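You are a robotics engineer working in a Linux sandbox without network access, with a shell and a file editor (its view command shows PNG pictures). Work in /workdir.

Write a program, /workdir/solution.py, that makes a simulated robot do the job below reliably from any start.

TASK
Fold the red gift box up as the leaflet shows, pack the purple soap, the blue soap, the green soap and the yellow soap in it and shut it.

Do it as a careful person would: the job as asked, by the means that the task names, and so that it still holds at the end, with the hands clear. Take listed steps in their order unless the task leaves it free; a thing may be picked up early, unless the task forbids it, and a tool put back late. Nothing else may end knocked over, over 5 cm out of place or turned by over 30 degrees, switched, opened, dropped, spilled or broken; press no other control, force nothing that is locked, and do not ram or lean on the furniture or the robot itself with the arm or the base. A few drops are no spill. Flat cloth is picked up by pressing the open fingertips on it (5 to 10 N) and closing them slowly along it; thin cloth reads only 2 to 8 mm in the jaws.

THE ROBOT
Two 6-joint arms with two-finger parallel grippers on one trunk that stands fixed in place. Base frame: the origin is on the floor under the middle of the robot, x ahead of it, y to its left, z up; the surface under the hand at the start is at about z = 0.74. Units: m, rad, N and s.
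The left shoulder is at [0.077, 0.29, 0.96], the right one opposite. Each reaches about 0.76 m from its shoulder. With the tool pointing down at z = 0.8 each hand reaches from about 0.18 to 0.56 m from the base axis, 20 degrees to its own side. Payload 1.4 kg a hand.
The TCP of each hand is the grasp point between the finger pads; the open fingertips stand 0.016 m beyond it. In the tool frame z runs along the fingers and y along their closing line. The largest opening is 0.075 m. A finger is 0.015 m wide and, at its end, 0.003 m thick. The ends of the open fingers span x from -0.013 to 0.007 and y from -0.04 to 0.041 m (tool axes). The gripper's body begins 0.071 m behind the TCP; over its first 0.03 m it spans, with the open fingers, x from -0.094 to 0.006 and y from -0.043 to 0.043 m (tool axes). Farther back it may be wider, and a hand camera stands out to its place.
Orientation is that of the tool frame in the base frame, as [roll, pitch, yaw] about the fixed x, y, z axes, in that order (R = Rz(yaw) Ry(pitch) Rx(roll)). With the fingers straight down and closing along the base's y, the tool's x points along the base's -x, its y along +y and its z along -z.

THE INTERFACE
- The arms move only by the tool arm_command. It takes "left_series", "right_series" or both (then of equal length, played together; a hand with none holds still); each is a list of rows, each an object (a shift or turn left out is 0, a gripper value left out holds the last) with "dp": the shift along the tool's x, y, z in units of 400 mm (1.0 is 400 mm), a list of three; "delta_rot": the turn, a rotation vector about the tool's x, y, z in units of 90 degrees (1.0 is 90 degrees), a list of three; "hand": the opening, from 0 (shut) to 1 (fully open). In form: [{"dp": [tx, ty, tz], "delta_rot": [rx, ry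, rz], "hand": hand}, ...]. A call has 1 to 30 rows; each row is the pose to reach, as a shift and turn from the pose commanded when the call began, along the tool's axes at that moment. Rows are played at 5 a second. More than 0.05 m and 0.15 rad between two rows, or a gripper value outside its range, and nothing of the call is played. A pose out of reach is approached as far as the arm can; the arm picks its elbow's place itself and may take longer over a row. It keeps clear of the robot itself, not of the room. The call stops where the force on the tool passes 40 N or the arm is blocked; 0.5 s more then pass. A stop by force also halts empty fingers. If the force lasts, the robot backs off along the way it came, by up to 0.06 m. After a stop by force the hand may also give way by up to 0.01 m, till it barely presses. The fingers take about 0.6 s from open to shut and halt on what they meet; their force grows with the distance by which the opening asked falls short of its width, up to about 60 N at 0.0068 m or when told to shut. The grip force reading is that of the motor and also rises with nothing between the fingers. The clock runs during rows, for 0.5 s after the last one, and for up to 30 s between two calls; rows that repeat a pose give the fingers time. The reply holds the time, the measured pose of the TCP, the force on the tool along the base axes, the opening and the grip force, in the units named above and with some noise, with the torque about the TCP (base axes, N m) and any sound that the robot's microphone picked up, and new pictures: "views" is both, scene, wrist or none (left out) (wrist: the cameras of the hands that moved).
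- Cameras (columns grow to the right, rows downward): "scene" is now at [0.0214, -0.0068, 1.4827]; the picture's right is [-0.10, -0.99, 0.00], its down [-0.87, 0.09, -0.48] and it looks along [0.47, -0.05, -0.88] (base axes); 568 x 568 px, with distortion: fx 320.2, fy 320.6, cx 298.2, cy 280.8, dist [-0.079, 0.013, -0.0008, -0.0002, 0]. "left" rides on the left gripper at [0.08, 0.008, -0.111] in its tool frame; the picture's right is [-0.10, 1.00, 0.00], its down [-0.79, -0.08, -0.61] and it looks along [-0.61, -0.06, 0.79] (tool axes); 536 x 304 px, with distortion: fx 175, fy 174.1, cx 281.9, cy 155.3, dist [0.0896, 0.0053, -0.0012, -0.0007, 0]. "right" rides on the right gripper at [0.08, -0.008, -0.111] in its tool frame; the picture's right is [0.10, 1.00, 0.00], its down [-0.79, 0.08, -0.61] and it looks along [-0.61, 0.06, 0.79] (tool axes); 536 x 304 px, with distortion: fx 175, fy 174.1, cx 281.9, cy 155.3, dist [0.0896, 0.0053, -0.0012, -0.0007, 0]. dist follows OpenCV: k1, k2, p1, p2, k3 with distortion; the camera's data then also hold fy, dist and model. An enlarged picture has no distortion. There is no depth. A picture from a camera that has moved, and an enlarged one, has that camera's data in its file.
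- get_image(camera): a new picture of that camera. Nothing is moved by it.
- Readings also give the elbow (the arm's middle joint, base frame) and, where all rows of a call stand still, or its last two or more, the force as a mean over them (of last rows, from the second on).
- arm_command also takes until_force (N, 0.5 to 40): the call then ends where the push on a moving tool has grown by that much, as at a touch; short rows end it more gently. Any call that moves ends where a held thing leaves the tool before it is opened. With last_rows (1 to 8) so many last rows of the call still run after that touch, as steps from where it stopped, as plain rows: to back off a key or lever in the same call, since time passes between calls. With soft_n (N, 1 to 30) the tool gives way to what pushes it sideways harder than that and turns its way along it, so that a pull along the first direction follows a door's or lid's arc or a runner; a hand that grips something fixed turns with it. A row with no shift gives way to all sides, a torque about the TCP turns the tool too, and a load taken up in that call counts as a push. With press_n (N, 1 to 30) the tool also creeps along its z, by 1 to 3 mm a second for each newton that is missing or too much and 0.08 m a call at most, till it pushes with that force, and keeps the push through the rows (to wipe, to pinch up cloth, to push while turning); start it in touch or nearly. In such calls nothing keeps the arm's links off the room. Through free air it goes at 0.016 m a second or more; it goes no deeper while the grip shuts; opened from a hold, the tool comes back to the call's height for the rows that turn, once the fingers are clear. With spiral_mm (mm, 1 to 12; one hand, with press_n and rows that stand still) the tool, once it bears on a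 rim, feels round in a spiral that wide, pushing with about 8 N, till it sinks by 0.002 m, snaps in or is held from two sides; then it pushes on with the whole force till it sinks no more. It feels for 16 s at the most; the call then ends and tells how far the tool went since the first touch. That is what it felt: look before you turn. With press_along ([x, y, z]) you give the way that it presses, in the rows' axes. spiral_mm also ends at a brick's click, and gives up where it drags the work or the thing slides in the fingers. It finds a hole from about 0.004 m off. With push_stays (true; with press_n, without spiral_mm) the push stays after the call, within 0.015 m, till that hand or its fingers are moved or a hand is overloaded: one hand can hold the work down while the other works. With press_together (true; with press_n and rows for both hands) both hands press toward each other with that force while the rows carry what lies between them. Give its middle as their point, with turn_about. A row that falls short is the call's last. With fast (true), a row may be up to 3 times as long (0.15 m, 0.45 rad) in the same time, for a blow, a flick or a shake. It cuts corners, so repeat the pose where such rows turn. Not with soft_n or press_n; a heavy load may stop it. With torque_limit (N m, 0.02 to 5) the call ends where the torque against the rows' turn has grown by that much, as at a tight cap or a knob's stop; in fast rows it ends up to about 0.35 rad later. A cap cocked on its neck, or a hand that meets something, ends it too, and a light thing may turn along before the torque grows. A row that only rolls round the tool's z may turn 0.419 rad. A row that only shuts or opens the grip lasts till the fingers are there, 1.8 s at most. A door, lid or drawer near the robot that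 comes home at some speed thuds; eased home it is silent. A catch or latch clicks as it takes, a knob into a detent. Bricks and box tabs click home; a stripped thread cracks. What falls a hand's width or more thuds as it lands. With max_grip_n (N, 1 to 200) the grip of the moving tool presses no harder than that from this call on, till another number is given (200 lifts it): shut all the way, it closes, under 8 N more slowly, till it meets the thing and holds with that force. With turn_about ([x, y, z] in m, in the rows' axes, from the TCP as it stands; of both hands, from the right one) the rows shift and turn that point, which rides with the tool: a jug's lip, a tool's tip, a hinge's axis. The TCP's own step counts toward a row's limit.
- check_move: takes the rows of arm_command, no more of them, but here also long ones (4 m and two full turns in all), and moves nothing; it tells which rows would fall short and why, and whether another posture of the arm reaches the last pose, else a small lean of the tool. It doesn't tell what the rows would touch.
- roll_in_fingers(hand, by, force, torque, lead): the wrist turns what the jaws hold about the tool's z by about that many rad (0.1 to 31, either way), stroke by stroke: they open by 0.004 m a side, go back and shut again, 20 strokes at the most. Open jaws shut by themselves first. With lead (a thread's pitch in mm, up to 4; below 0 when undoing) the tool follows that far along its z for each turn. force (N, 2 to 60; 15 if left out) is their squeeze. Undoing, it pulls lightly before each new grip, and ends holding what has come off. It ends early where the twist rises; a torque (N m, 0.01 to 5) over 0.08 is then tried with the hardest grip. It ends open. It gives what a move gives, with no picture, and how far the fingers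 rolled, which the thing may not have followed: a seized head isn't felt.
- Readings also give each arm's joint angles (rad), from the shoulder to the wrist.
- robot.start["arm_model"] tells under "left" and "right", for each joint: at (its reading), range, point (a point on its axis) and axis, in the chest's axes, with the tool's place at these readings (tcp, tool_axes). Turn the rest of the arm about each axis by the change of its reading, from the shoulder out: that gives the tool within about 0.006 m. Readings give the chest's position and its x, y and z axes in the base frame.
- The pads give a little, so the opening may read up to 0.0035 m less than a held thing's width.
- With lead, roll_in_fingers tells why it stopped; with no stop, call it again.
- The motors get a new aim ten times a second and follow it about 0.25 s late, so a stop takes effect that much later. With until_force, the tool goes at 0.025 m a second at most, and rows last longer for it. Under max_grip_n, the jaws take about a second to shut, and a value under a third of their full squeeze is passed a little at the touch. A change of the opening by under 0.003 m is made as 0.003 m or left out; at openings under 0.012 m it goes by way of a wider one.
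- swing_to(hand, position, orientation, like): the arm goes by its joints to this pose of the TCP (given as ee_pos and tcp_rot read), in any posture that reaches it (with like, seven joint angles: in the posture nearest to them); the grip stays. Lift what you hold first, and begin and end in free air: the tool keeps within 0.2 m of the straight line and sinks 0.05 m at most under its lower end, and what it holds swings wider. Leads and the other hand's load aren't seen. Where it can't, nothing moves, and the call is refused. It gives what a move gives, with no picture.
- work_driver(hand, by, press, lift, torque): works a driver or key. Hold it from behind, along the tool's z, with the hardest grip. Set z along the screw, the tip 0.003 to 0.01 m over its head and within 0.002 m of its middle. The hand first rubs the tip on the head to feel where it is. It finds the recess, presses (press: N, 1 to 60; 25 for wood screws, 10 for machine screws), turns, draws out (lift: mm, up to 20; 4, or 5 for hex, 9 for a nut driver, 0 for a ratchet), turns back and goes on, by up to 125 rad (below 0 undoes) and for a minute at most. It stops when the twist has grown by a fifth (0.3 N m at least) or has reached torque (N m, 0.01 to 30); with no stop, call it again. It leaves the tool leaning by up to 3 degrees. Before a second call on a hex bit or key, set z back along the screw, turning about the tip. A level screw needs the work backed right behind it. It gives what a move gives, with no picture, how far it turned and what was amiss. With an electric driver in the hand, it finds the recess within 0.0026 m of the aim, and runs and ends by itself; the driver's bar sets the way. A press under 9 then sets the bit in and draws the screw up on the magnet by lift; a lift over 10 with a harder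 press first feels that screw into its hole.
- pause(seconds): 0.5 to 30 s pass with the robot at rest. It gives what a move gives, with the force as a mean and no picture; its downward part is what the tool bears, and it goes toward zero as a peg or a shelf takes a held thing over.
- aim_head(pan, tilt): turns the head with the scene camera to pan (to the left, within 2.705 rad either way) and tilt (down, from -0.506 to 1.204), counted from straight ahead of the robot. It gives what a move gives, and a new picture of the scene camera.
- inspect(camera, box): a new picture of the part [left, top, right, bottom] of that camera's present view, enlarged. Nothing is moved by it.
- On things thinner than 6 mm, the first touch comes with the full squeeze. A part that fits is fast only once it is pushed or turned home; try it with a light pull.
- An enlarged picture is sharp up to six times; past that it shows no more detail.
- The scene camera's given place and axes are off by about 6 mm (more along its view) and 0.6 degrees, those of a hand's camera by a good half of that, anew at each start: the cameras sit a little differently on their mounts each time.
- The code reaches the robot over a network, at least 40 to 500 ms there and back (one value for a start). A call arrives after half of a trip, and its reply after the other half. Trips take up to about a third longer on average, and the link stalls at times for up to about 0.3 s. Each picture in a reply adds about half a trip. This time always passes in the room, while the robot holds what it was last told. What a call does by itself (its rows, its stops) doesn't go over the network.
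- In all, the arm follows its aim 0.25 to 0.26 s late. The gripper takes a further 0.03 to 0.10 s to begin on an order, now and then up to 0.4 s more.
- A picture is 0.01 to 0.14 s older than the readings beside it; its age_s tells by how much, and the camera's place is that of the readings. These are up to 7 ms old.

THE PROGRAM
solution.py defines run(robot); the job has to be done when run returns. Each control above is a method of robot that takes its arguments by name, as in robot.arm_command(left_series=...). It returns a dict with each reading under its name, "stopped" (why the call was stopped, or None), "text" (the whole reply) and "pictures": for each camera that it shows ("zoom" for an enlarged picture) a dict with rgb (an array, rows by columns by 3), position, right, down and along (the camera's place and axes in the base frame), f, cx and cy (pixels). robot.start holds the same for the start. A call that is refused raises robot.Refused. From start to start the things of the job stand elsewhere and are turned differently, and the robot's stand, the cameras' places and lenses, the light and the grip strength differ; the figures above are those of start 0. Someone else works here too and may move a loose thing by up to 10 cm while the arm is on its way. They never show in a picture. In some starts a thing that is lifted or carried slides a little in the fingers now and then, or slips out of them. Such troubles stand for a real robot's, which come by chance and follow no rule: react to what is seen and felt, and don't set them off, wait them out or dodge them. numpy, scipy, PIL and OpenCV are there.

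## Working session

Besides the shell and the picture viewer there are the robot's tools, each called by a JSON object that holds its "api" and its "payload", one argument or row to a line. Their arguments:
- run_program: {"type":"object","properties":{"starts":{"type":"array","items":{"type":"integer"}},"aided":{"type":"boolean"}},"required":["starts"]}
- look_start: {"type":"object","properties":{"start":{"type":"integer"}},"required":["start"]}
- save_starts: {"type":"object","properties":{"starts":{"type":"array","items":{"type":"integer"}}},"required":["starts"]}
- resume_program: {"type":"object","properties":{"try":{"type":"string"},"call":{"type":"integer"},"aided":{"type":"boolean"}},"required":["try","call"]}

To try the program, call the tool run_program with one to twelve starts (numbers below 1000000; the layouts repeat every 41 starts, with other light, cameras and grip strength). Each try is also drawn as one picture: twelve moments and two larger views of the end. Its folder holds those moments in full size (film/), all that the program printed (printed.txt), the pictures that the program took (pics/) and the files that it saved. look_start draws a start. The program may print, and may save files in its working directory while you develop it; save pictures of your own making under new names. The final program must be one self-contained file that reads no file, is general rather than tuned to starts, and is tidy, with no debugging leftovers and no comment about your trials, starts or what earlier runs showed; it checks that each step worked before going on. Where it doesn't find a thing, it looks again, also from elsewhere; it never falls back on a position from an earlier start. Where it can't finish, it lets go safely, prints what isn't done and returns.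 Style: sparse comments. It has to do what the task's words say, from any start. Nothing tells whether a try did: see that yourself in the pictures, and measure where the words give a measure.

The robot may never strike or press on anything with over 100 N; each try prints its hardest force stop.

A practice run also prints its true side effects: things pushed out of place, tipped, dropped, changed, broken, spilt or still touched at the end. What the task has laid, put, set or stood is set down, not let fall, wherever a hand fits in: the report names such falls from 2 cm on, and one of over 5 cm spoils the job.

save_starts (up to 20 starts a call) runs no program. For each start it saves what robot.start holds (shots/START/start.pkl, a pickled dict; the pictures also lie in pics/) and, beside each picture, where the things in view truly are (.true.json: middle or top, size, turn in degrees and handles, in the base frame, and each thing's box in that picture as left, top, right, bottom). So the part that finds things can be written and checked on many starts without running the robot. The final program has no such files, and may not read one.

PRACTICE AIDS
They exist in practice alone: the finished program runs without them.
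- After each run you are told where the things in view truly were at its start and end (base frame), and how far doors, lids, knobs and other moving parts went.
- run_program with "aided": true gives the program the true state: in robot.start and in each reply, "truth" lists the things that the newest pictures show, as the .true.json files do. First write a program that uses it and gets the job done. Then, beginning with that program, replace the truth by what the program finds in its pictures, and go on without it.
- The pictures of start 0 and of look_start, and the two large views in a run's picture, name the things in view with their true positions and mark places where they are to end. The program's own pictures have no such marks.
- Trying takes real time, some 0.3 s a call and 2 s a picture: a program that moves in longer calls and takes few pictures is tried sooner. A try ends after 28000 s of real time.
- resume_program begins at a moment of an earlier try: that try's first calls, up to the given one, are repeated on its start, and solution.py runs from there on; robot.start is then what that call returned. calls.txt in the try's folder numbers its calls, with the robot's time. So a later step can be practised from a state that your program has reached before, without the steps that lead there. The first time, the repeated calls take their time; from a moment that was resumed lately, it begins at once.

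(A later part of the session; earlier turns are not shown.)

```bash
cd /workdir && ls src dev && wc -l src/* && cat src/h_strokes.py
```

```text
dev:
S.py
ck.py
dry.py
ed.py
fake.py
harness.py
jobs.py
lay.pkl
lay.py
lg.sh
mont.py
obs.py
prise.py
prise_stats.py
probe.pkl
rl.sh
sides.py
stub.py
t20.py
t21.py
t22.py
t23.py
t24.py
t25.py
t30.py
t31.py
t32.py
t33.py
t34.py
t40.py
t41.py
t50.py
t51.py
t52.py
t53.py
t54.py
t55.py
t56.py
t57.py
t58.py
t59.py
t60.py
t61.py
t62.py
t63.py
t64.py
t65.py
t66.py
t67.py
t68.py
t69.py
top.py
tows.py
v1.py
v2.py
v3.py
v4.py
v5.py
v6.py
x_arms.py
x_front.py
x_full.py
x_lab.py
x_one.py
x_press.py
x_roll.py
x_run.py
x_seat.py
x_shut.py
x_shut2.py
x_sides.py

src:
a_math.py
b_arm.py
c_box.py
d_room.py
e_camera.py
f_see.py
g_rig.py
h_strokes.py
i_plan.py
j_eyes.py
k_fold.py
l_soap.py
m_main.py
    95 src/a_math.py
   153 src/b_arm.py
    91 src/c_box.py
   113 src/d_room.py
   113 src/e_camera.py
   295 src/f_see.py
   171 src/g_rig.py
   562 src/h_strokes.py
   128 src/i_plan.py
   166 src/j_eyes.py
   293 src/k_fold.py
   332 src/l_soap.py
    95 src/m_main.py
  2607 total
# Strokes are laid out for a box at HOME, each for many ways of holding the hand at once.
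LEVEL, EVERY_WAY = EX + EY, EX + EY + UP


class Path:
    def __init__(self, liking, line=0):
        self.liking, self.line = liking, line + 0 * liking
        self.poses, self.loads, self.openings, self.boxes = [], [], [], []
        self.marks, self.steered, self.grips = {}, {}, {}

    def add(self, T, opening, box, force=(0, 0, 0), at=None, mark=None, times=1, steer=None, grip=None):
        """A pose, with the force that the hand is to exert there at the given point.
        Along the axes given by steer, the force is then adjusted till the hand is there."""
        tip = T[:, :3, 3]
        force = force + 0 * tip
        if grip:
            self.grips[len(self.poses)] = grip
        self.poses += [T] * times
        self.loads += [np.c_[force, np.cross((tip if at is None else at) - tip, force)]] * times
        self.openings += [opening] * times
        self.boxes += [box] * times
        if mark:
            self.marks[len(self.poses)] = mark
        if steer is not None:
            self.steered[len(self.poses)] = steer

    def row_of(self, wanted):
        return next((row for row, mark in self.marks.items() if mark == wanted), None)

    def attitudes(self):
        return self.poses[:, len(self.boxes) // 2, :3, :3]

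    def stack(self):
        self.poses, self.loads = np.stack(self.poses, 1), np.stack(self.loads, 1)
        self.openings = np.array(self.openings)
        return self

    def finish(self, moving, most, rng, allowed=True):
        """Drops the ways in which the hand would run into the table or the box."""
        self.stack()
        self.spare = np.where(allowed, 99.0, -1.0) + 0 * self.liking
        for i in spaced(len(self.boxes), 12):
            left = self.spare > 0
            P = hand_spheres(self.poses[left, i], self.openings[i])
            spare = off_things(P, [TOP] + self.boxes[i].blocks(moving), True) / MM
            self.spare[left] = np.minimum(self.spare[left], spare * 3)
        keep = rng.permutation(np.flatnonzero(self.spare > 0))[:most]
        for name in ("poses", "loads", "spare", "liking", "line"):
            setattr(self, name, getattr(self, name)[keep])
        self.keys = key_steps(self.poses[:20], self.loads[:20]) if len(keep) else []
        return self


def spaced(n, most):
    return np.unique(np.linspace(0, n - 1, most).round().astype(int))


def key_steps(poses, loads):
    """The few steps that differ most from each other."""
    look = np.concatenate([poses[..., :3, 3], poses[..., :3, 2] * 0.2, poses[..., :3, 0] * 0.1, loads[..., :3] * 0.003], -1)
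    unlike = np.linalg.norm(look[:, :, None] - look[:, None], axis=-1).mean(0)
    keys = list(np.unravel_index(np.argmax(unlike), unlike.shape))
    while len(keys) < 6 and unlike[keys].min(0).max() > 0.025:
        keys.append(np.argmax(unlike[keys].min(0)))
    return keys


class Job:
    """What one hand does to some panels while the other holds the box, and how they should stand after it."""

    def __init__(self, work, helper, moving, after):
        self.work, self.helper, self.moving, self.after = work, helper, moving, after
        latch = work.row_of("latch")
        self.keys = np.unique([*work.keys, *helper.keys, *((latch, latch + 1) if latch else ())]).astype(int)
        self.corners = np.concatenate([work.boxes[i].corners() for i in spaced(len(work.boxes), 8)])


def leaning(rng, count, most):
    way, yaw = rng.uniform(0, 2 * np.pi, (2, count))
    lean = most * DEG * np.sqrt(rng.uniform(0, 1, count))
    return frame(np.c_[np.sin(lean) * np.cos(way), np.sin(lean) * np.sin(way), -np.cos(lean)],
                 np.c_[np.cos(yaw), np.sin(yaw), 0 * yaw])


def lean_of(R):
    return np.arccos(np.clip(-R[..., 2, 2], -1, 1)) / DEG


def astride(out, lean, tilt, flip):
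    """A hand whose jaws close across a crease: its axes, the way to its outer finger, the way down its pads
    and the offset from the lowest corner of the fingertips to their middle."""
    lean = (lean + 0 * tilt)[:, None] * DEG
    down, across = -(UP * np.cos(lean) + out * np.sin(lean)), out * np.cos(lean) - UP * np.sin(lean)
    R = frame(down, flip[:, None] * np.cross(UP, out)) @ turn(tilt[:, None] * DEG * EY)
    return R, across, down, -down * 0.007 * np.abs(np.sin(tilt * DEG))[:, None]


def finger_edges():
    up = np.arange(0, 67, 3.0)
    thick = np.interp(up, [0, 15, 30, 48, 66], [3, 6, 12, 20, 27])
    straight, slanted = 7 + up / 33, -7 - np.interp(up, [0, 15, 30, 66], [0, 14, 29, 62])
    return MM * np.concatenate([np.c_[x, y * thick, -up] for x, y in ((straight, 0), (straight, 1), (slanted, 0), (slanted, 0.8))])


ONE_FINGER = finger_edges()
SHUT_FINGERS = np.r_[ONE_FINGER, ONE_FINGER * [1, -1, 1]]


def against(box, name, T, points):
    """Brings the hand along the panel's normal until it touches the outer face. Returns poses and contacts."""
    F, (middle, half) = box.frames[name], EXTENT[name]
    local = inv(F) @ T
    P = points @ np.swapaxes(local[:, :3, :3], 1, 2) + local[:, None, :3, 3]
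    height = np.where((np.abs(P[..., :2] - middle[:2, 3]) < half[:2]).all(-1), P[..., 2], P[..., 2] - 0.03)
    contact = P[np.arange(len(P)), np.argmax(height, 1)]
    depth = contact[:, 2:] + HALF_CARD
    return shifted(T, -depth * F[:3, 2]), apply(F, contact - depth * UP)


def resting(points, R):
    """Poses in which the lowest corner of the shut fingertips just touches these points."""
    return pose(points + UP * (np.abs(R[:, 2, :2]) @ [0.007, 0.003])[:, None], R)


def pin(work, low, high, press, rng, across=EX, steepest=55):
    """Shut fingertips that hold the card on the table against the other hand's push.
    At a latch, they go to the top of the front wall in between."""
    latch, count = work.row_of("latch"), len(work.boxes)
    R = leaning(rng, 8000 if latch else 1600, 55 if latch else steepest)
    spot = np.c_[rng.uniform(low, high, (len(R), 2)) * MM, np.full(len(R), TABLE + 2 * HALF_CARD)]
    T = resting(spot, R)
    path = Path(-lean_of(R) / 20, spot @ across)
    felt = work.row_of("table") or min(work.steered)
    end = -np.sign(R[:, :1, 2]) * rng.uniform(0.05, 0.082, (len(R), 1))
    for i, (box, push) in enumerate(zip(work.boxes, work.loads[..., :3].sum(0) / max(1, len(work.loads)) * LEVEL)):
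        if latch and i in (latch, latch + 1):
            height, force = (51.5, 22) if i == latch else (74, 0)
            path.add(resting(box.point(0, -84, height) + end * EX, R), 0, box, -force * UP)
            continue
        first, last = (0, count) if not latch else (0, latch) if i < latch else (latch + 2, count)
        early = min(i - first, 1.7 * (last - 1 - i))
        height, force = np.interp(early, [0, 1, 2, 3], [0.04, 0.012, 0.003, 0]), np.interp(early, [2, 3, 5], [0, 5, press])
        force = min(force, np.interp(i, [felt - 1, felt + 2], [6, press]))
        path.add(shifted(T, height * UP), 0, box, -force * UP - push * max(0, 1 - 6 / (np.linalg.norm(push) + 1e-6)),
                 mark="press" if i == felt + 2 else None)
    if not latch:
        return path.finish((), 450, rng)
    crosswise, slope = np.abs(R[:, 1, 0]), -R[:, 2, 0] * np.sign(R[:, 1, 0])
    path.liking += 6 * (crosswise - 1) - 8 * np.abs(slope)
    return path.finish((), 900, rng, (crosswise > 0.45) & (-0.2 < slope) & (slope < 0.4))


TILTS = (-40, -30, -20, -10, 0, 10, 20, 30, 40)


def seat(path, T, opening, box, out, at, squeeze, feels):
    """Brings the outer fingertip down beside a panel, feels for the table, and slides it against the edge."""
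    outside = shifted(T, 0.007 * out)
    path.add(shifted(outside, 0.04 * UP + 0.008 * out), opening, box, times=1 if path.poses else 3)
    path.add(shifted(outside, 0.012 * UP + 0.002 * out), opening, box)
    path.add(shifted(outside, 0.005 * UP), opening, box, steer=EVERY_WAY)
    for force in feels:
        path.add(outside, opening, box, -force * UP, at, "table", 2)
    for down, inward in ((5, 0.5), (4, 1), (3, 1.1)):
        path.add(T, opening, box, -down * UP * bool(feels) - inward * squeeze * out, at)


def prise(path, box, names, edge_on_panel, out, tilt, flip):
    """A flat panel is too stiff for friction alone. So the inner fingertip bears on the card beside it,
    the jaws squeeze its edge, and the hand rolls it up."""
    edge = apply(box.but(dict.fromkeys(names, 0)).frames[names[-1]], edge_on_panel)
    shares, goal, heel = ([1], 27, 0.018) if len(names) == 1 else ([0, 0.57, 0.43], 57, 0.023)
    span = edge_on_panel[0, 0] + heel
    heel = edge - span * out + 2 * HALF_CARD * UP

    def held(outer, lean, opening):
        R, across, _, rise = astride(out, lean, tilt, flip)
        return pose(outer - across * opening / 2 + rise, R)

    def row(T, opening, X, on_heel, on_edge, **more):
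        down = on_heel + on_edge
        path.add(T, opening, X, -down * UP - 9 * out, heel + (edge - heel) * on_edge / down, **more)

    seat(path, held(edge, 7, span), span, box, out, edge, 8, (4, 13))
    row(held(edge, 4.8, span), span, box, 3, 4)
    row(held(edge, 2.6, span), span, box, 7, 4, mark="press")
    row(held(edge, 2.6, span), span, box, 17, 3, mark="press")
    row(held(edge, 2.6, span), span - 0.012, box, 17, 3, mark="press", times=10, grip=18)
    for angle in (0.5, 3, *range(7, goal + 1, 5)):
        X = box.but(zip(names, angle * np.array(shares)))
        outer = apply(X.frames[names[-1]], edge_on_panel)
        line = (outer - heel)[0]
        T = held(outer, -np.arctan2(line[2], line @ out) / DEG, np.linalg.norm(line))
        row(T, span - 0.012 - 0.008 * (angle > 32), X, 19, -min(6, angle / 2.5) * shares[-1] ** 0.5,
            mark="press" if angle in (12, 32) else None)
    T = held(edge + UP * 0.02 + 0.004 * out, -8, span + 0.006)
    path.add(T, span + 0.007, X, times=2, grip=200)
    path.add(shifted(T, 0.015 * UP + 0.004 * out), span + 0.007, box)


def lever(box, names, length, angles, moment, leans, alongs, rng, finish):
    """The outer pad, pressed against a panel's free edge, lifts it by friction and folds it over."""
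    name, out = names[-1], np.cross(box.frames[names[0]][:3, 1], UP)
    flip, which, tilt, along = every((1, -1), range(len(leans)), TILTS, alongs)
    first, last = np.array(leans, float)[which.astype(int)].T
    edge_on_panel = MM * np.c_[length + 0 * along, along, -1.5 + 0 * along]
    line = apply(box.frames[name], edge_on_panel) @ np.cross(UP, out)
    path = Path(-np.abs(first - 12) / 6 - np.abs(tilt) / 14 - np.abs(along - np.mean(alongs)) / 40, line)
    if apply(box.frames[name], edge_on_panel[0])[2] < TABLE + 0.007:
        prise(path, box, names, edge_on_panel, out, tilt, flip)
    start, top = sum(angles[0]), max(sum(angles[-1]), 100)
    squeeze, steps = np.interp(start, [0, 7, 40], [9, 7, 2]), []
    for state in angles:
        X, angle = box.but(zip(names, state)), sum(state)
        F = X.frames[name]
        R, across, down, rise = astride(out, first + (last - first) * max(0, angle - 60) / (top - 60), tilt, flip)
        opening = np.interp(angle, [30, 80], [0.05, 0.03])
        edge = apply(F, edge_on_panel)
        if not steps:
            below = min(0.014, edge[0, 2] - TABLE)
        depth = np.interp(angle - start, [25, 60], [below, 0.012]) if start > 3 else below
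        on_edge = (across @ F[:3, 0] > 0)[:, None]
        tip = edge + depth * np.where(on_edge, down, -F[:3, 0])
        at = np.where(on_edge, edge, tip)
        push = moment(angle) / ((at - F[:3, 3]) @ F[:3, :1]) * min(1, (angle - start) / (14 + 0.5 * start))
        force = push * F[:3, 2] - np.interp(angle - start, [20, 60], [squeeze, 1 if start > 3 else 6]) * F[:3, 0]
        steps.append((pose(tip - across * opening / 2 + rise, R), opening, X, force, at))
    T, opening, X, _, at = steps[0]
    seat(path, T, opening, X, out, at, squeeze, (4, 13) if start < 3 else (5,) if below < 0.014 else ())
    for down in (2, 0.6):
        path.add(T, opening, X, -down * UP - 1.1 * squeeze * out, at)
    check = start < 30
    for state, step in zip(angles[1:], steps[1:]):
        if check and sum(state) >= start + 21:
            path.add(*step, "held", steer=UP)
            check = False
        elif sum(state) > start + 30 and start > 3:
            path.add(*step, "deepest" if state is angles[-1] else None, steer=EVERY_WAY)
        else:
            path.add(*step)
    for T, opening, X, _, _ in steps[::-1][:finish]:
        path.add(T, opening, X)
    path.add(shifted(T, 0.025 * UP + 0.008 * out), opening, X)
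    path.add(shifted(T, 0.045 * UP + 0.012 * out), opening, X, times=3)
    return path.finish(names, 250, rng)


def rising(start, goal):
    start = start if start >= 9 else 7
    early = [start + a for a in (0, 2, 5, 9, 15, 21, 28, 35) if start + a < goal and (start < 30 or a % 15 == 0)]
    return [(a,) for a in early + [a for a in (55, 70, 85, 100, 114, 127, 138, 148, 162) if early[-1] + 5 < a < goal - 5] + [goal]]


LEANS = (15, 0), (8, 0), (8, -10)


def fold_side(box, name, rng):
    def moment(angle):
        return np.interp(angle, [25, 60, 130, 138, 146, 155], [0.26, 0.13, 0.2, 0.36, 0.55, 0.62])

    work = lever(box, [name], 48.2, rising(box.angles[name], 157), moment, LEANS, (-35, 0, 35), rng, 7)
    after = {name: 86, "front ear" + name[-1]: -32, "back ear" + name[-1]: -32}
    return Job(work, pin(work, (-40, -55), (40, 55), 17, rng, box.frames[name][:3, 1]), [name], after)


def fold_wing(box, name, rng):
    def moment(angle):
        return np.interp(angle, [25, 60, 160, 172], [0.22, 0.12, 0.2, 0.35])

    alongs = np.sign(FLAT[name][1, 1]) * np.array([-8, 14, 36])
    work = lever(box, [name], 40, rising(box.angles[name], 172), moment, LEANS, alongs, rng, 7)
    return Job(work, pin(work, (-45, 190), (45, 275), 17, rng, box.frames[name][:3, 1], 46), [name], {name: 96})


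def fold_flap(box, name, rng):
    def moment(angle):
        return np.interp(angle, [25, 60], [0.22, 0.12])

    work = lever(box, [name], 38.8, rising(box.angles[name], 122), moment, LEANS, (-30, 0, 30), rng, 4)
< truncated lines 382-415 >
...:4], opening, row[5]) for row, opening in zip(way[6:], (37, 33, 30, 27, 23))]
        for share in np.linspace(0, 1, 5):
            X = box.but({"front": now[0] + (85 - now[0]) * share})
            R, across, down, rise = astride(-EY, 0.8 * (88 - X.angles["front"]), tilt, flip)
            at = apply(X.frames["front"], MM * np.c_[48 + 0 * along, along, -1.5 + 0 * along])
            T = pose(at + 0.009 * down - across * 0.02 + rise, R)
            if not share:
                path.add(shifted(T, 0.04 * UP - 0.02 * EY), 0.05, X, times=3)
                path.add(shifted(T, 0.012 * UP - 0.006 * EY), 0.05, X, times=2, steer=EVERY_WAY)
            path.add(T, 0.04, X, 2.5 * share * X.frames["front"][:3, 2], at)
    for *state, reach, opening, push in way:
        state = np.maximum(state, now)
        X, opening = box.but(zip(names, state)), opening * MM
        F = X.frames["inner"]
        R, across, _, rise = astride(-EY, lean * np.interp(sum(state[1:]), [90, 140], [1, 0]), tilt, flip)
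        T = pose(apply(F, MM * np.c_[reach + 0 * along, along, 0 * along]) + across * opening / 2 + rise, R)
        inward = np.c_[np.ones(len(R)), -np.sign(dot(R[..., 1], across)), np.ones(len(R))]
        T, at = against(X, "inner", T, (ONE_FINGER + EY * opening / 2) * inward[:, None])
        if not path.poses:
            path.add(shifted(T, 0.04 * UP - 0.02 * EY), opening, X, times=3)
            path.add(shifted(T, -0.008 * EY - 0.016 * F[:3, 2]), opening, X, times=2, steer=EVERY_WAY)
        firm = sum(state) > 180
        pull = np.interp(sum(state), [110, 140, 190, 215], [0, 1, 1, 0])
        path.add(T, opening, X, push * F[:3, 2] + pull * F[:3, 0], at, "held" if 180 < sum(state) < 200 else None,
                 1 + firm, EY + UP if firm else None)
    X = box.but(zip(names, (90, 90, 90)))
    for opening, height in ((20, 15), (15.5, 15), (12.1, 15)):
        T = pose(X.point(0, opening / 2 - 88, height) + along[:, None] * MM * F[:3, 1] + rise, R)
        path.add(T, opening * MM, X, times=2)
    path.add(T, opening * MM, X, -3 * UP, mark="latch", times=5)
    path.add(T, opening * MM, X, -3 * UP, times=7)
    path.add(T, 0.034, X, times=3)
    for height in (0.02, 0.045, 0.065, 0.065, 0.065):
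        path.add(shifted(T, height * UP), 0.034, X)
    work = path.finish(names + ["front ear+", "front ear-"], 250, rng)
    helper = pin(work, (-65, 10), (65, 70), 17, rng, 0 * EX)
    return Job(work, helper, names, LATCHED)


def sweep(box, name, middle, swing):
    """The steps of shut fingers round an ear, and for which ways of holding them only their tips will touch it.
    Until the sides are locked, the touch has to be low down."""
    front = name.startswith("front")
    goal, height = (145, -0.01) if front else (176, 0.004)
    start, steps, sure = box.angles[name], [], True
    for share in np.linspace(0, 1, 15):
        angle = start + (goal - start) * share
        X = box.but({name: angle})
        F, R = X.frames[name], turn(swing * (share - 0.5)) @ middle
        axes = F[:3, :3] * [1, np.sign(F[2, 1]), 1]
        along, up, ahead = np.moveaxis(SHUT_FINGERS @ np.swapaxes(R, 1, 2) @ axes, -1, 0)
        tips = (SHUT_FINGERS[:, 2] > -0.022) & (up < 0.012)
        lead = np.where(tips, ahead, -1).max(1, keepdims=True)
        weight = tips * np.exp((ahead - lead) / 0.003)
        radius = 0.039 - (weight * along).sum(1, keepdims=True) / weight.sum(1, keepdims=True)
        overhang = (-0.05 if front and angle < 50 else 0.55) * np.maximum(up - 0.007, 0)
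        sure &= ~(~tips & (along + radius < 0.066) & (up + height < 0.029) & (ahead > lead + overhang)).any(1)
        T = pose(F[:3, 3] + np.c_[radius, height + 0 * lead, -HALF_CARD - lead] @ axes.T, R)
        push = np.interp(angle, [130, 175], [1.8, 3.4]) * min(1, (angle - start) / 20)
        steps.append((T, 0, X, push * F[:3, 2], F[:3, 3] + axes @ [0.039, height, -HALF_CARD]))
    return steps, sure


def fold_ear(box, name, rng):
    front, ways = name.startswith("front"), []
    for batch in range(14 if front else 3):
        middle = leaning(rng, 2500, 50)
        swing = rng.normal(0, [0.2, 0.2, 0.7], (len(middle), 3)) * (rng.uniform(size=(len(middle), 1)) < 0.7)
        sure = sweep(box, name, middle, swing)[1]
        ways.append((middle[sure], swing[sure]))
    middle, swing = map(np.concatenate, zip(*ways))
    steps = sweep(box, name, middle, swing)[0]
    path = Path(-np.linalg.norm(swing, axis=1) - lean_of(middle) / 25)
    outside = shifted(steps[0][0], -0.009 * box.frames[name][:3, 2])
    for up in (0.05, 0.03, 0.012, 0.004, 0):
        path.add(shifted(outside, up * UP), 0, box, steer=None if up else EVERY_WAY)
    for i, step in enumerate(steps):
        path.add(*step, "deepest" if step is steps[-1] else None, steer=LEVEL if i > 6 and i % 2 == 0 else None)
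    for (T, _, X, _, _), up in zip(steps[-2::-1], (0, 0, 0, 0.005, 0.02, 0.05)):
        path.add(shifted(T, up * UP), 0, X, times=3 if up == 0.05 else 1)
    work = path.finish([name], 250, rng)
    return Job(work, pin(work, (-65, -60), (65, 60), 12, rng, 0 * EX), [name], {name: 77 if front else 96})


def raise_lid(box, name, rng):
    """The outer pad lifts the lid by its flap and swings it up."""
    flip, first, tilt, along = every((1, -1), (32, 24), TILTS, (-30, 0, 30))
    path = Path((first - 32) / 4 - np.abs(tilt) / 14 - np.abs(along) / 30, -along * MM)
    back, lid = box.angles["back"], box.angles["lid"]
    start, steps = back + lid, []
    for gain in [g for g in (0, 4, 10, 18, 27, 36, 46, 57, 68, 79, 90) if g == 0 or start + g <= 94]:
        X = box.but({"back": back + 0.1 * gain, "lid": lid + 0.9 * gain})
        F, angle = X.frames["lid"], start + gain
        R, across, down, rise = astride(EY, first + np.interp(angle, [60, 110], [0, -6]), tilt, flip)
        edge = apply(F, MM * np.c_[164.5 + 0 * along, along, -1.5 + 0 * along])
        depth = max(np.interp(angle, [30, 68], [-0.006, 0.025]), min(0.02, 0.2 * np.sin(start * DEG) - 0.006))
        on_edge = (across @ F[:3, 0] > 0)[:, None]
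        tip = edge + depth * np.where(on_edge, down, -F[:3, 0])
        force = 1.2 * min(1, gain / 14) * F[:3, 2] - np.interp(angle, [30, 60], [5, 0]) * F[:3, 0]
        steps.append((pose(tip - across * 0.036 + rise, R), 0.072, X, force, np.where(on_edge, edge, tip)))
        if gain == 0:
            slide = down
    T, opening, X, force, at = steps[0]
    for up in (0.055, 0.03, 0.012, 0.004, 0):
        path.add(shifted(T, 0.01 * EY - up * slide), opening, X, steer=None if up else EVERY_WAY)
    for share in (0.2, 0.6, 1):
        path.add(T, opening, X, share * force, at)
    for step in steps[1:]:
        path.add(*step)
    for T, opening, X, _, _ in [s for s in steps[::-1] if s[2].angles["back"] + s[2].angles["lid"] > 33]:
        path.add(T, opening, X)
    path.add(shifted(T, 0.025 * EY + 0.02 * UP), opening, X)
    path.add(shifted(T, 0.035 * EY + 0.06 * UP), opening, X, times=2)
    work = path.finish(["lid", "flap"], 250, rng)
    return Job(work, pin(work, (-50, -55), (50, 40), 14, rng, -EX), ["lid", "flap"], {"lid": 31, "back": 2})


def behind_lid(box, at, lean, tilt, along, flip):
    """Shut fingers whose tips touch the lid's outer face so far up it, and where they touch."""
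    F, R = box.frames["lid"], astride(EY, lean, tilt, flip)[0]
    touch = apply(F, MM * np.c_[at + 0 * along, along, -1.5 + 0 * along])
    ends = SHUT_FINGERS[SHUT_FINGERS[:, 2] == 0] @ np.swapaxes(R, 1, 2)
    return pose(touch - (ends @ F[:3, 2]).max(1)[:, None] * F[:3, 2], R), touch


def get_under_lid(path, box, peak, *hand):
    """The fingertips lift the lid to a peak angle, so that its edge doesn't catch on the hand behind them."""
    back, start = box.angles["back"], box.angles["back"] + box.angles["lid"]
    T = behind_lid(box, 148, *hand)[0]
    path.add(shifted(T, 0.04 * EY), 0, box, times=3)
    for angle in np.linspace(start, max(peak, start), 7):
        X = box.but({"lid": angle - back})
        at = np.interp(angle, [55, 75, 104], [148, 122, 80])
        T, touch = behind_lid(X, at, *hand)
        path.add(T, 0, X, min(1, (angle - start) / 40) * 170 / at * X.frames["lid"][:3, 2], touch)


def wedge(box, lean, tilt, along, flip):
    """Shut fingers whose tips have got under the back wall's top edge, and where they touch it."""
    R, across, _, rise = astride(EY, lean, tilt, flip)
    edge = apply(box.frames["back"], MM * np.c_[48 + 0 * along, along, -1.5 + 0 * along])
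    depth = min(0.008, edge[0, 2] - TABLE - 0.0055)
    return pose(edge - depth * (EY + UP) + across * 0.003 + rise, R), edge


def raise_back(box, name, rng):
    """Shut fingers wedge under the raised lid and push the back wall up by its top edge."""
    flip, lean, tilt, along = every((1, -1), (56, 50), TILTS, (-40, -20, 0, 20, 40))
    path = Path((lean - 56) / 3 - np.abs(tilt) / 14 - np.abs(along) / 30, -along * MM)
    start, steps = box.angles["back"], []
    for gain in [g for g in (0, 3, 6, 10, 15, 22, 30, 39, 48, 56, 62) if g == 0 or start + g <= 66]:
        back = start + gain
        X = box.but({"back": back, "lid": max(74 - back, box.angles["lid"], 42)})
        T, at = wedge(X, lean, tilt, along, flip)
        push = np.interp(gain, [0, 10], [0.3, 1]) * np.interp(back, [25, 40, 60], [8, 5, 4])
        slope = np.interp(back, [5, 10, 16, 35, 60], [-15, 12, 38, 36, 15]) * DEG
        steps.append((T, 0, X, push * (UP * np.sin(slope) - EY * np.cos(slope)), at))
    T, _, X, _, _ = steps[0]
    if start < 25:
        T = resting(T[:, :3, 3] * LEVEL + TABLE * UP, T[:, :3, :3])
    get_under_lid(path, box, 104, lean, tilt, along, flip)
    path.steered[len(path.poses)] = LEVEL
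    path.add(shifted(T, 0.012 * EY + 0.05 * UP), 0, X)
    path.add(shifted(T, 0.025 * EY + 0.02 * UP), 0, X)
    path.add(shifted(T, 0.025 * EY + 0.004 * UP), 0, X, steer=EVERY_WAY)
    if start < 25:
        path.add(shifted(T, 0.02 * EY), 0, X, -4 * UP, mark="table", times=2)
    path.add(shifted(T, 0.018 * EY), 0, X)
    path.add(shifted(T, 0.008 * EY), 0, X)
    for step in steps:
        path.add(*step, "deepest" if step is steps[-1] else None, steer=EVERY_WAY if step is steps[-1] else None)
    for T, _, X, _, _ in [s for s in steps[::-1] if s[2].angles["back"] > 25] or steps:
        path.add(T, 0, X)
    for out, up in ((0.02, 0), (0.045, 0.01), (0.07, 0.03), (0.07, 0.03)):
        path.add(shifted(T, out * EY + up * UP), 0, X)
    work = path.finish(["lid", "back", "flap"], 250, rng)
    return Job(work, pin(work, (-55, -25), (55, 35), 17, rng, -EX), ["back", "lid"], {"back": 25, "lid": 42})


def shut_lid(box, name, rng):
    """One hand stands the back wall up by its top edge and slides on up the lid, bearing it down.
    The other backs the front wall and then pushes the flap in behind it."""
    names = ["back", "lid", "flap"]
    flip, first, last, tilt, along = every((1, -1), (56, 48), (12, 26, 40), TILTS, (-20, 0, 20))
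    work = Path((first - 56) / 4 - np.abs(last - 26) / 14 - np.abs(tilt) / 14 - np.abs(along) / 15)
    back, lid = min(box.angles["back"], 60), min(box.angles["lid"], 50)

    def bear(back, lid, at, push, pull=0.0, away=0, flap=box.angles["flap"], **more):
        """The fingertips so far up the lid, pushing against it and pulling along it."""
        X = box.but({"back": back, "lid": lid, "flap": flap})
        T, touch = behind_lid(X, at, first + (last - first) * np.clip((at - 15) / 75, 0, 1), tilt, along, flip)
        work.add(shifted(T, away * np.ones(3)), 0, X, X.frames["lid"][:3, :3] @ [pull, 0, push], touch, **more)

    if back + lid < 55:
        get_under_lid(work, box, 70, first, tilt, along, flip)
        for out, up in ((0.02, 0.07), (0.03, 0.04), (0.035, 0.022)):
            bear(back, lid, 3, 0, away=out * EY + up * UP)
    else:
        bear(back, lid, 3, 0, away=0.08 * EY + 0.012 * UP)
    bear(back, lid, 3, 0, away=0.04 * EY + 0.008 * UP)
    bear(back, lid, 3, 0, away=0.012 * EY, steer=EVERY_WAY)
    for share, at in ((0, 3), (0.2, 3), (0.4, 3), (0.6, 3), (0.78, 4), (0.92, 6), (1, 9)):
        bear(back + (90 - back) * share, lid + 4 * share, at, 1 + 3.2 * share ** 0.5, share)
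    # A crease that has been bent before gives sooner.
    soft = np.clip((lid - 15) / 28, 0, 1)
    for at, early, late in ((15, 0.4, 0.08), (22, 0.55, 0.13), (30, 0.7, 0.2), (40, 0.82, 0.28), (52, 0.92, 0.4),
                            (66, 0.97, 0.6), (82, 1, 0.8), (100, 1, 1)):
        push = min(4.5, (150 - 50 * soft) / at + 0.5)
        bear(90, lid + (69 - lid) * (late + (early - late) * soft), at, push, 0.6 * push)
    bear(90, 69, 100, 1.3, 1, mark="deepest", steer=EVERY_WAY)
    backing = len(work.poses)
    for push, flap in ((1.3, 60), (1.3, 60), (1.3, 60), (1.3, 60), (1.3, 60), (1.8, 80), (2.6, 100), (3, 110), (3, 110)):
        bear(90, 69, 100, push, push / 2, flap=flap)
    for lid, push in ((73, 5), (77, 6), (81, 6), (84, 6), (84, 5), (84, 4), (84, 4), (88, 5), (91, 7), (91, 9), (91, 9)):
        bear(90, lid, 100, push, 0.3 * push, flap=186 - lid)
    for away in (0, 0.01 * UP, 0.02 * EY + 0.05 * UP):
        bear(90, 90, 100, 0, away=away, flap=90)

    horn = leaning(rng, 8000, 48)
    P = SHUT_FINGERS @ np.swapaxes(horn, 1, 2)
    P -= P[..., 2].min(1)[:, None, None] * UP
    lead = [np.where(np.abs(P[..., 2] - z) < 0.004, P[..., 1], -1).max(1) for z in (0.003, 0.02, 0.038)]
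    horn = horn[np.all([(-0.25 < slope) & (slope < 0) for slope in np.diff(lead, axis=0) / 0.0175], 0)]
    stop = turn([25 * DEG, 0, 0]) @ horn
    helper = Path(-np.abs(np.arcsin(horn[:, 0, 2])) * 4)

    def guide(R, y, z, push=0.0, above=0):
        P = SHUT_FINGERS[SHUT_FINGERS[:, 2] == 0] @ np.swapaxes(R, 1, 2)
        tip = box.point(0, y, z) - np.c_[np.zeros(len(R)), P[..., 1].max(1), P[..., 2].min(1)]
        helper.add(pose(tip, R), 0, work.boxes[len(helper.poses)], push * EY, tip + above * MM * UP)

    for y, z in ((-115, 50), (-100, 34), (-90, 32)):
        guide(stop, y, z)
    while len(helper.poses) < backing:
        guide(stop, -88.5, 32, max(0, -0.7 * work.loads[len(helper.poses)][0, 1] - 0.5))
    guide(stop, -105, 36)
    guide(stop, -120, 58)
    for y, push in ((-122, 0), (-108, 0), (-95, 0), (-84, 1.5), (-72, 3.5), (-64, 5), (-64, 5)):
        guide(horn, y, 57, push, 15)
    for y, push in ((-67, 5), (-70, 5), (-73, 5), (-75, 3), (-85, 0), (-105, 0)):
        guide(horn, y, 57, push, 5)
    while len(helper.poses) < len(work.poses):
        guide(horn, -120, 70)
    return Job(work.finish(names, 250, rng), helper.finish(["flap", "lid"], 350, rng), names,
               {"back": 87.5, "lid": 94, "flap": 86})


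STAGES = [(fold_side, ("side+", "side-")), (fold_ear, ("front ear+", "front ear-")), (raise_front, ("front",)),
          (roll_front, ("inner",)), (fold_ear, ("back ear+", "back ear-")), (fold_wing, ("wing+", "wing-")),
          (fold_flap, ("flap",)), (raise_lid, ("lid",)), (raise_back, ("back",)), (shut_lid, ("shut",))]
```

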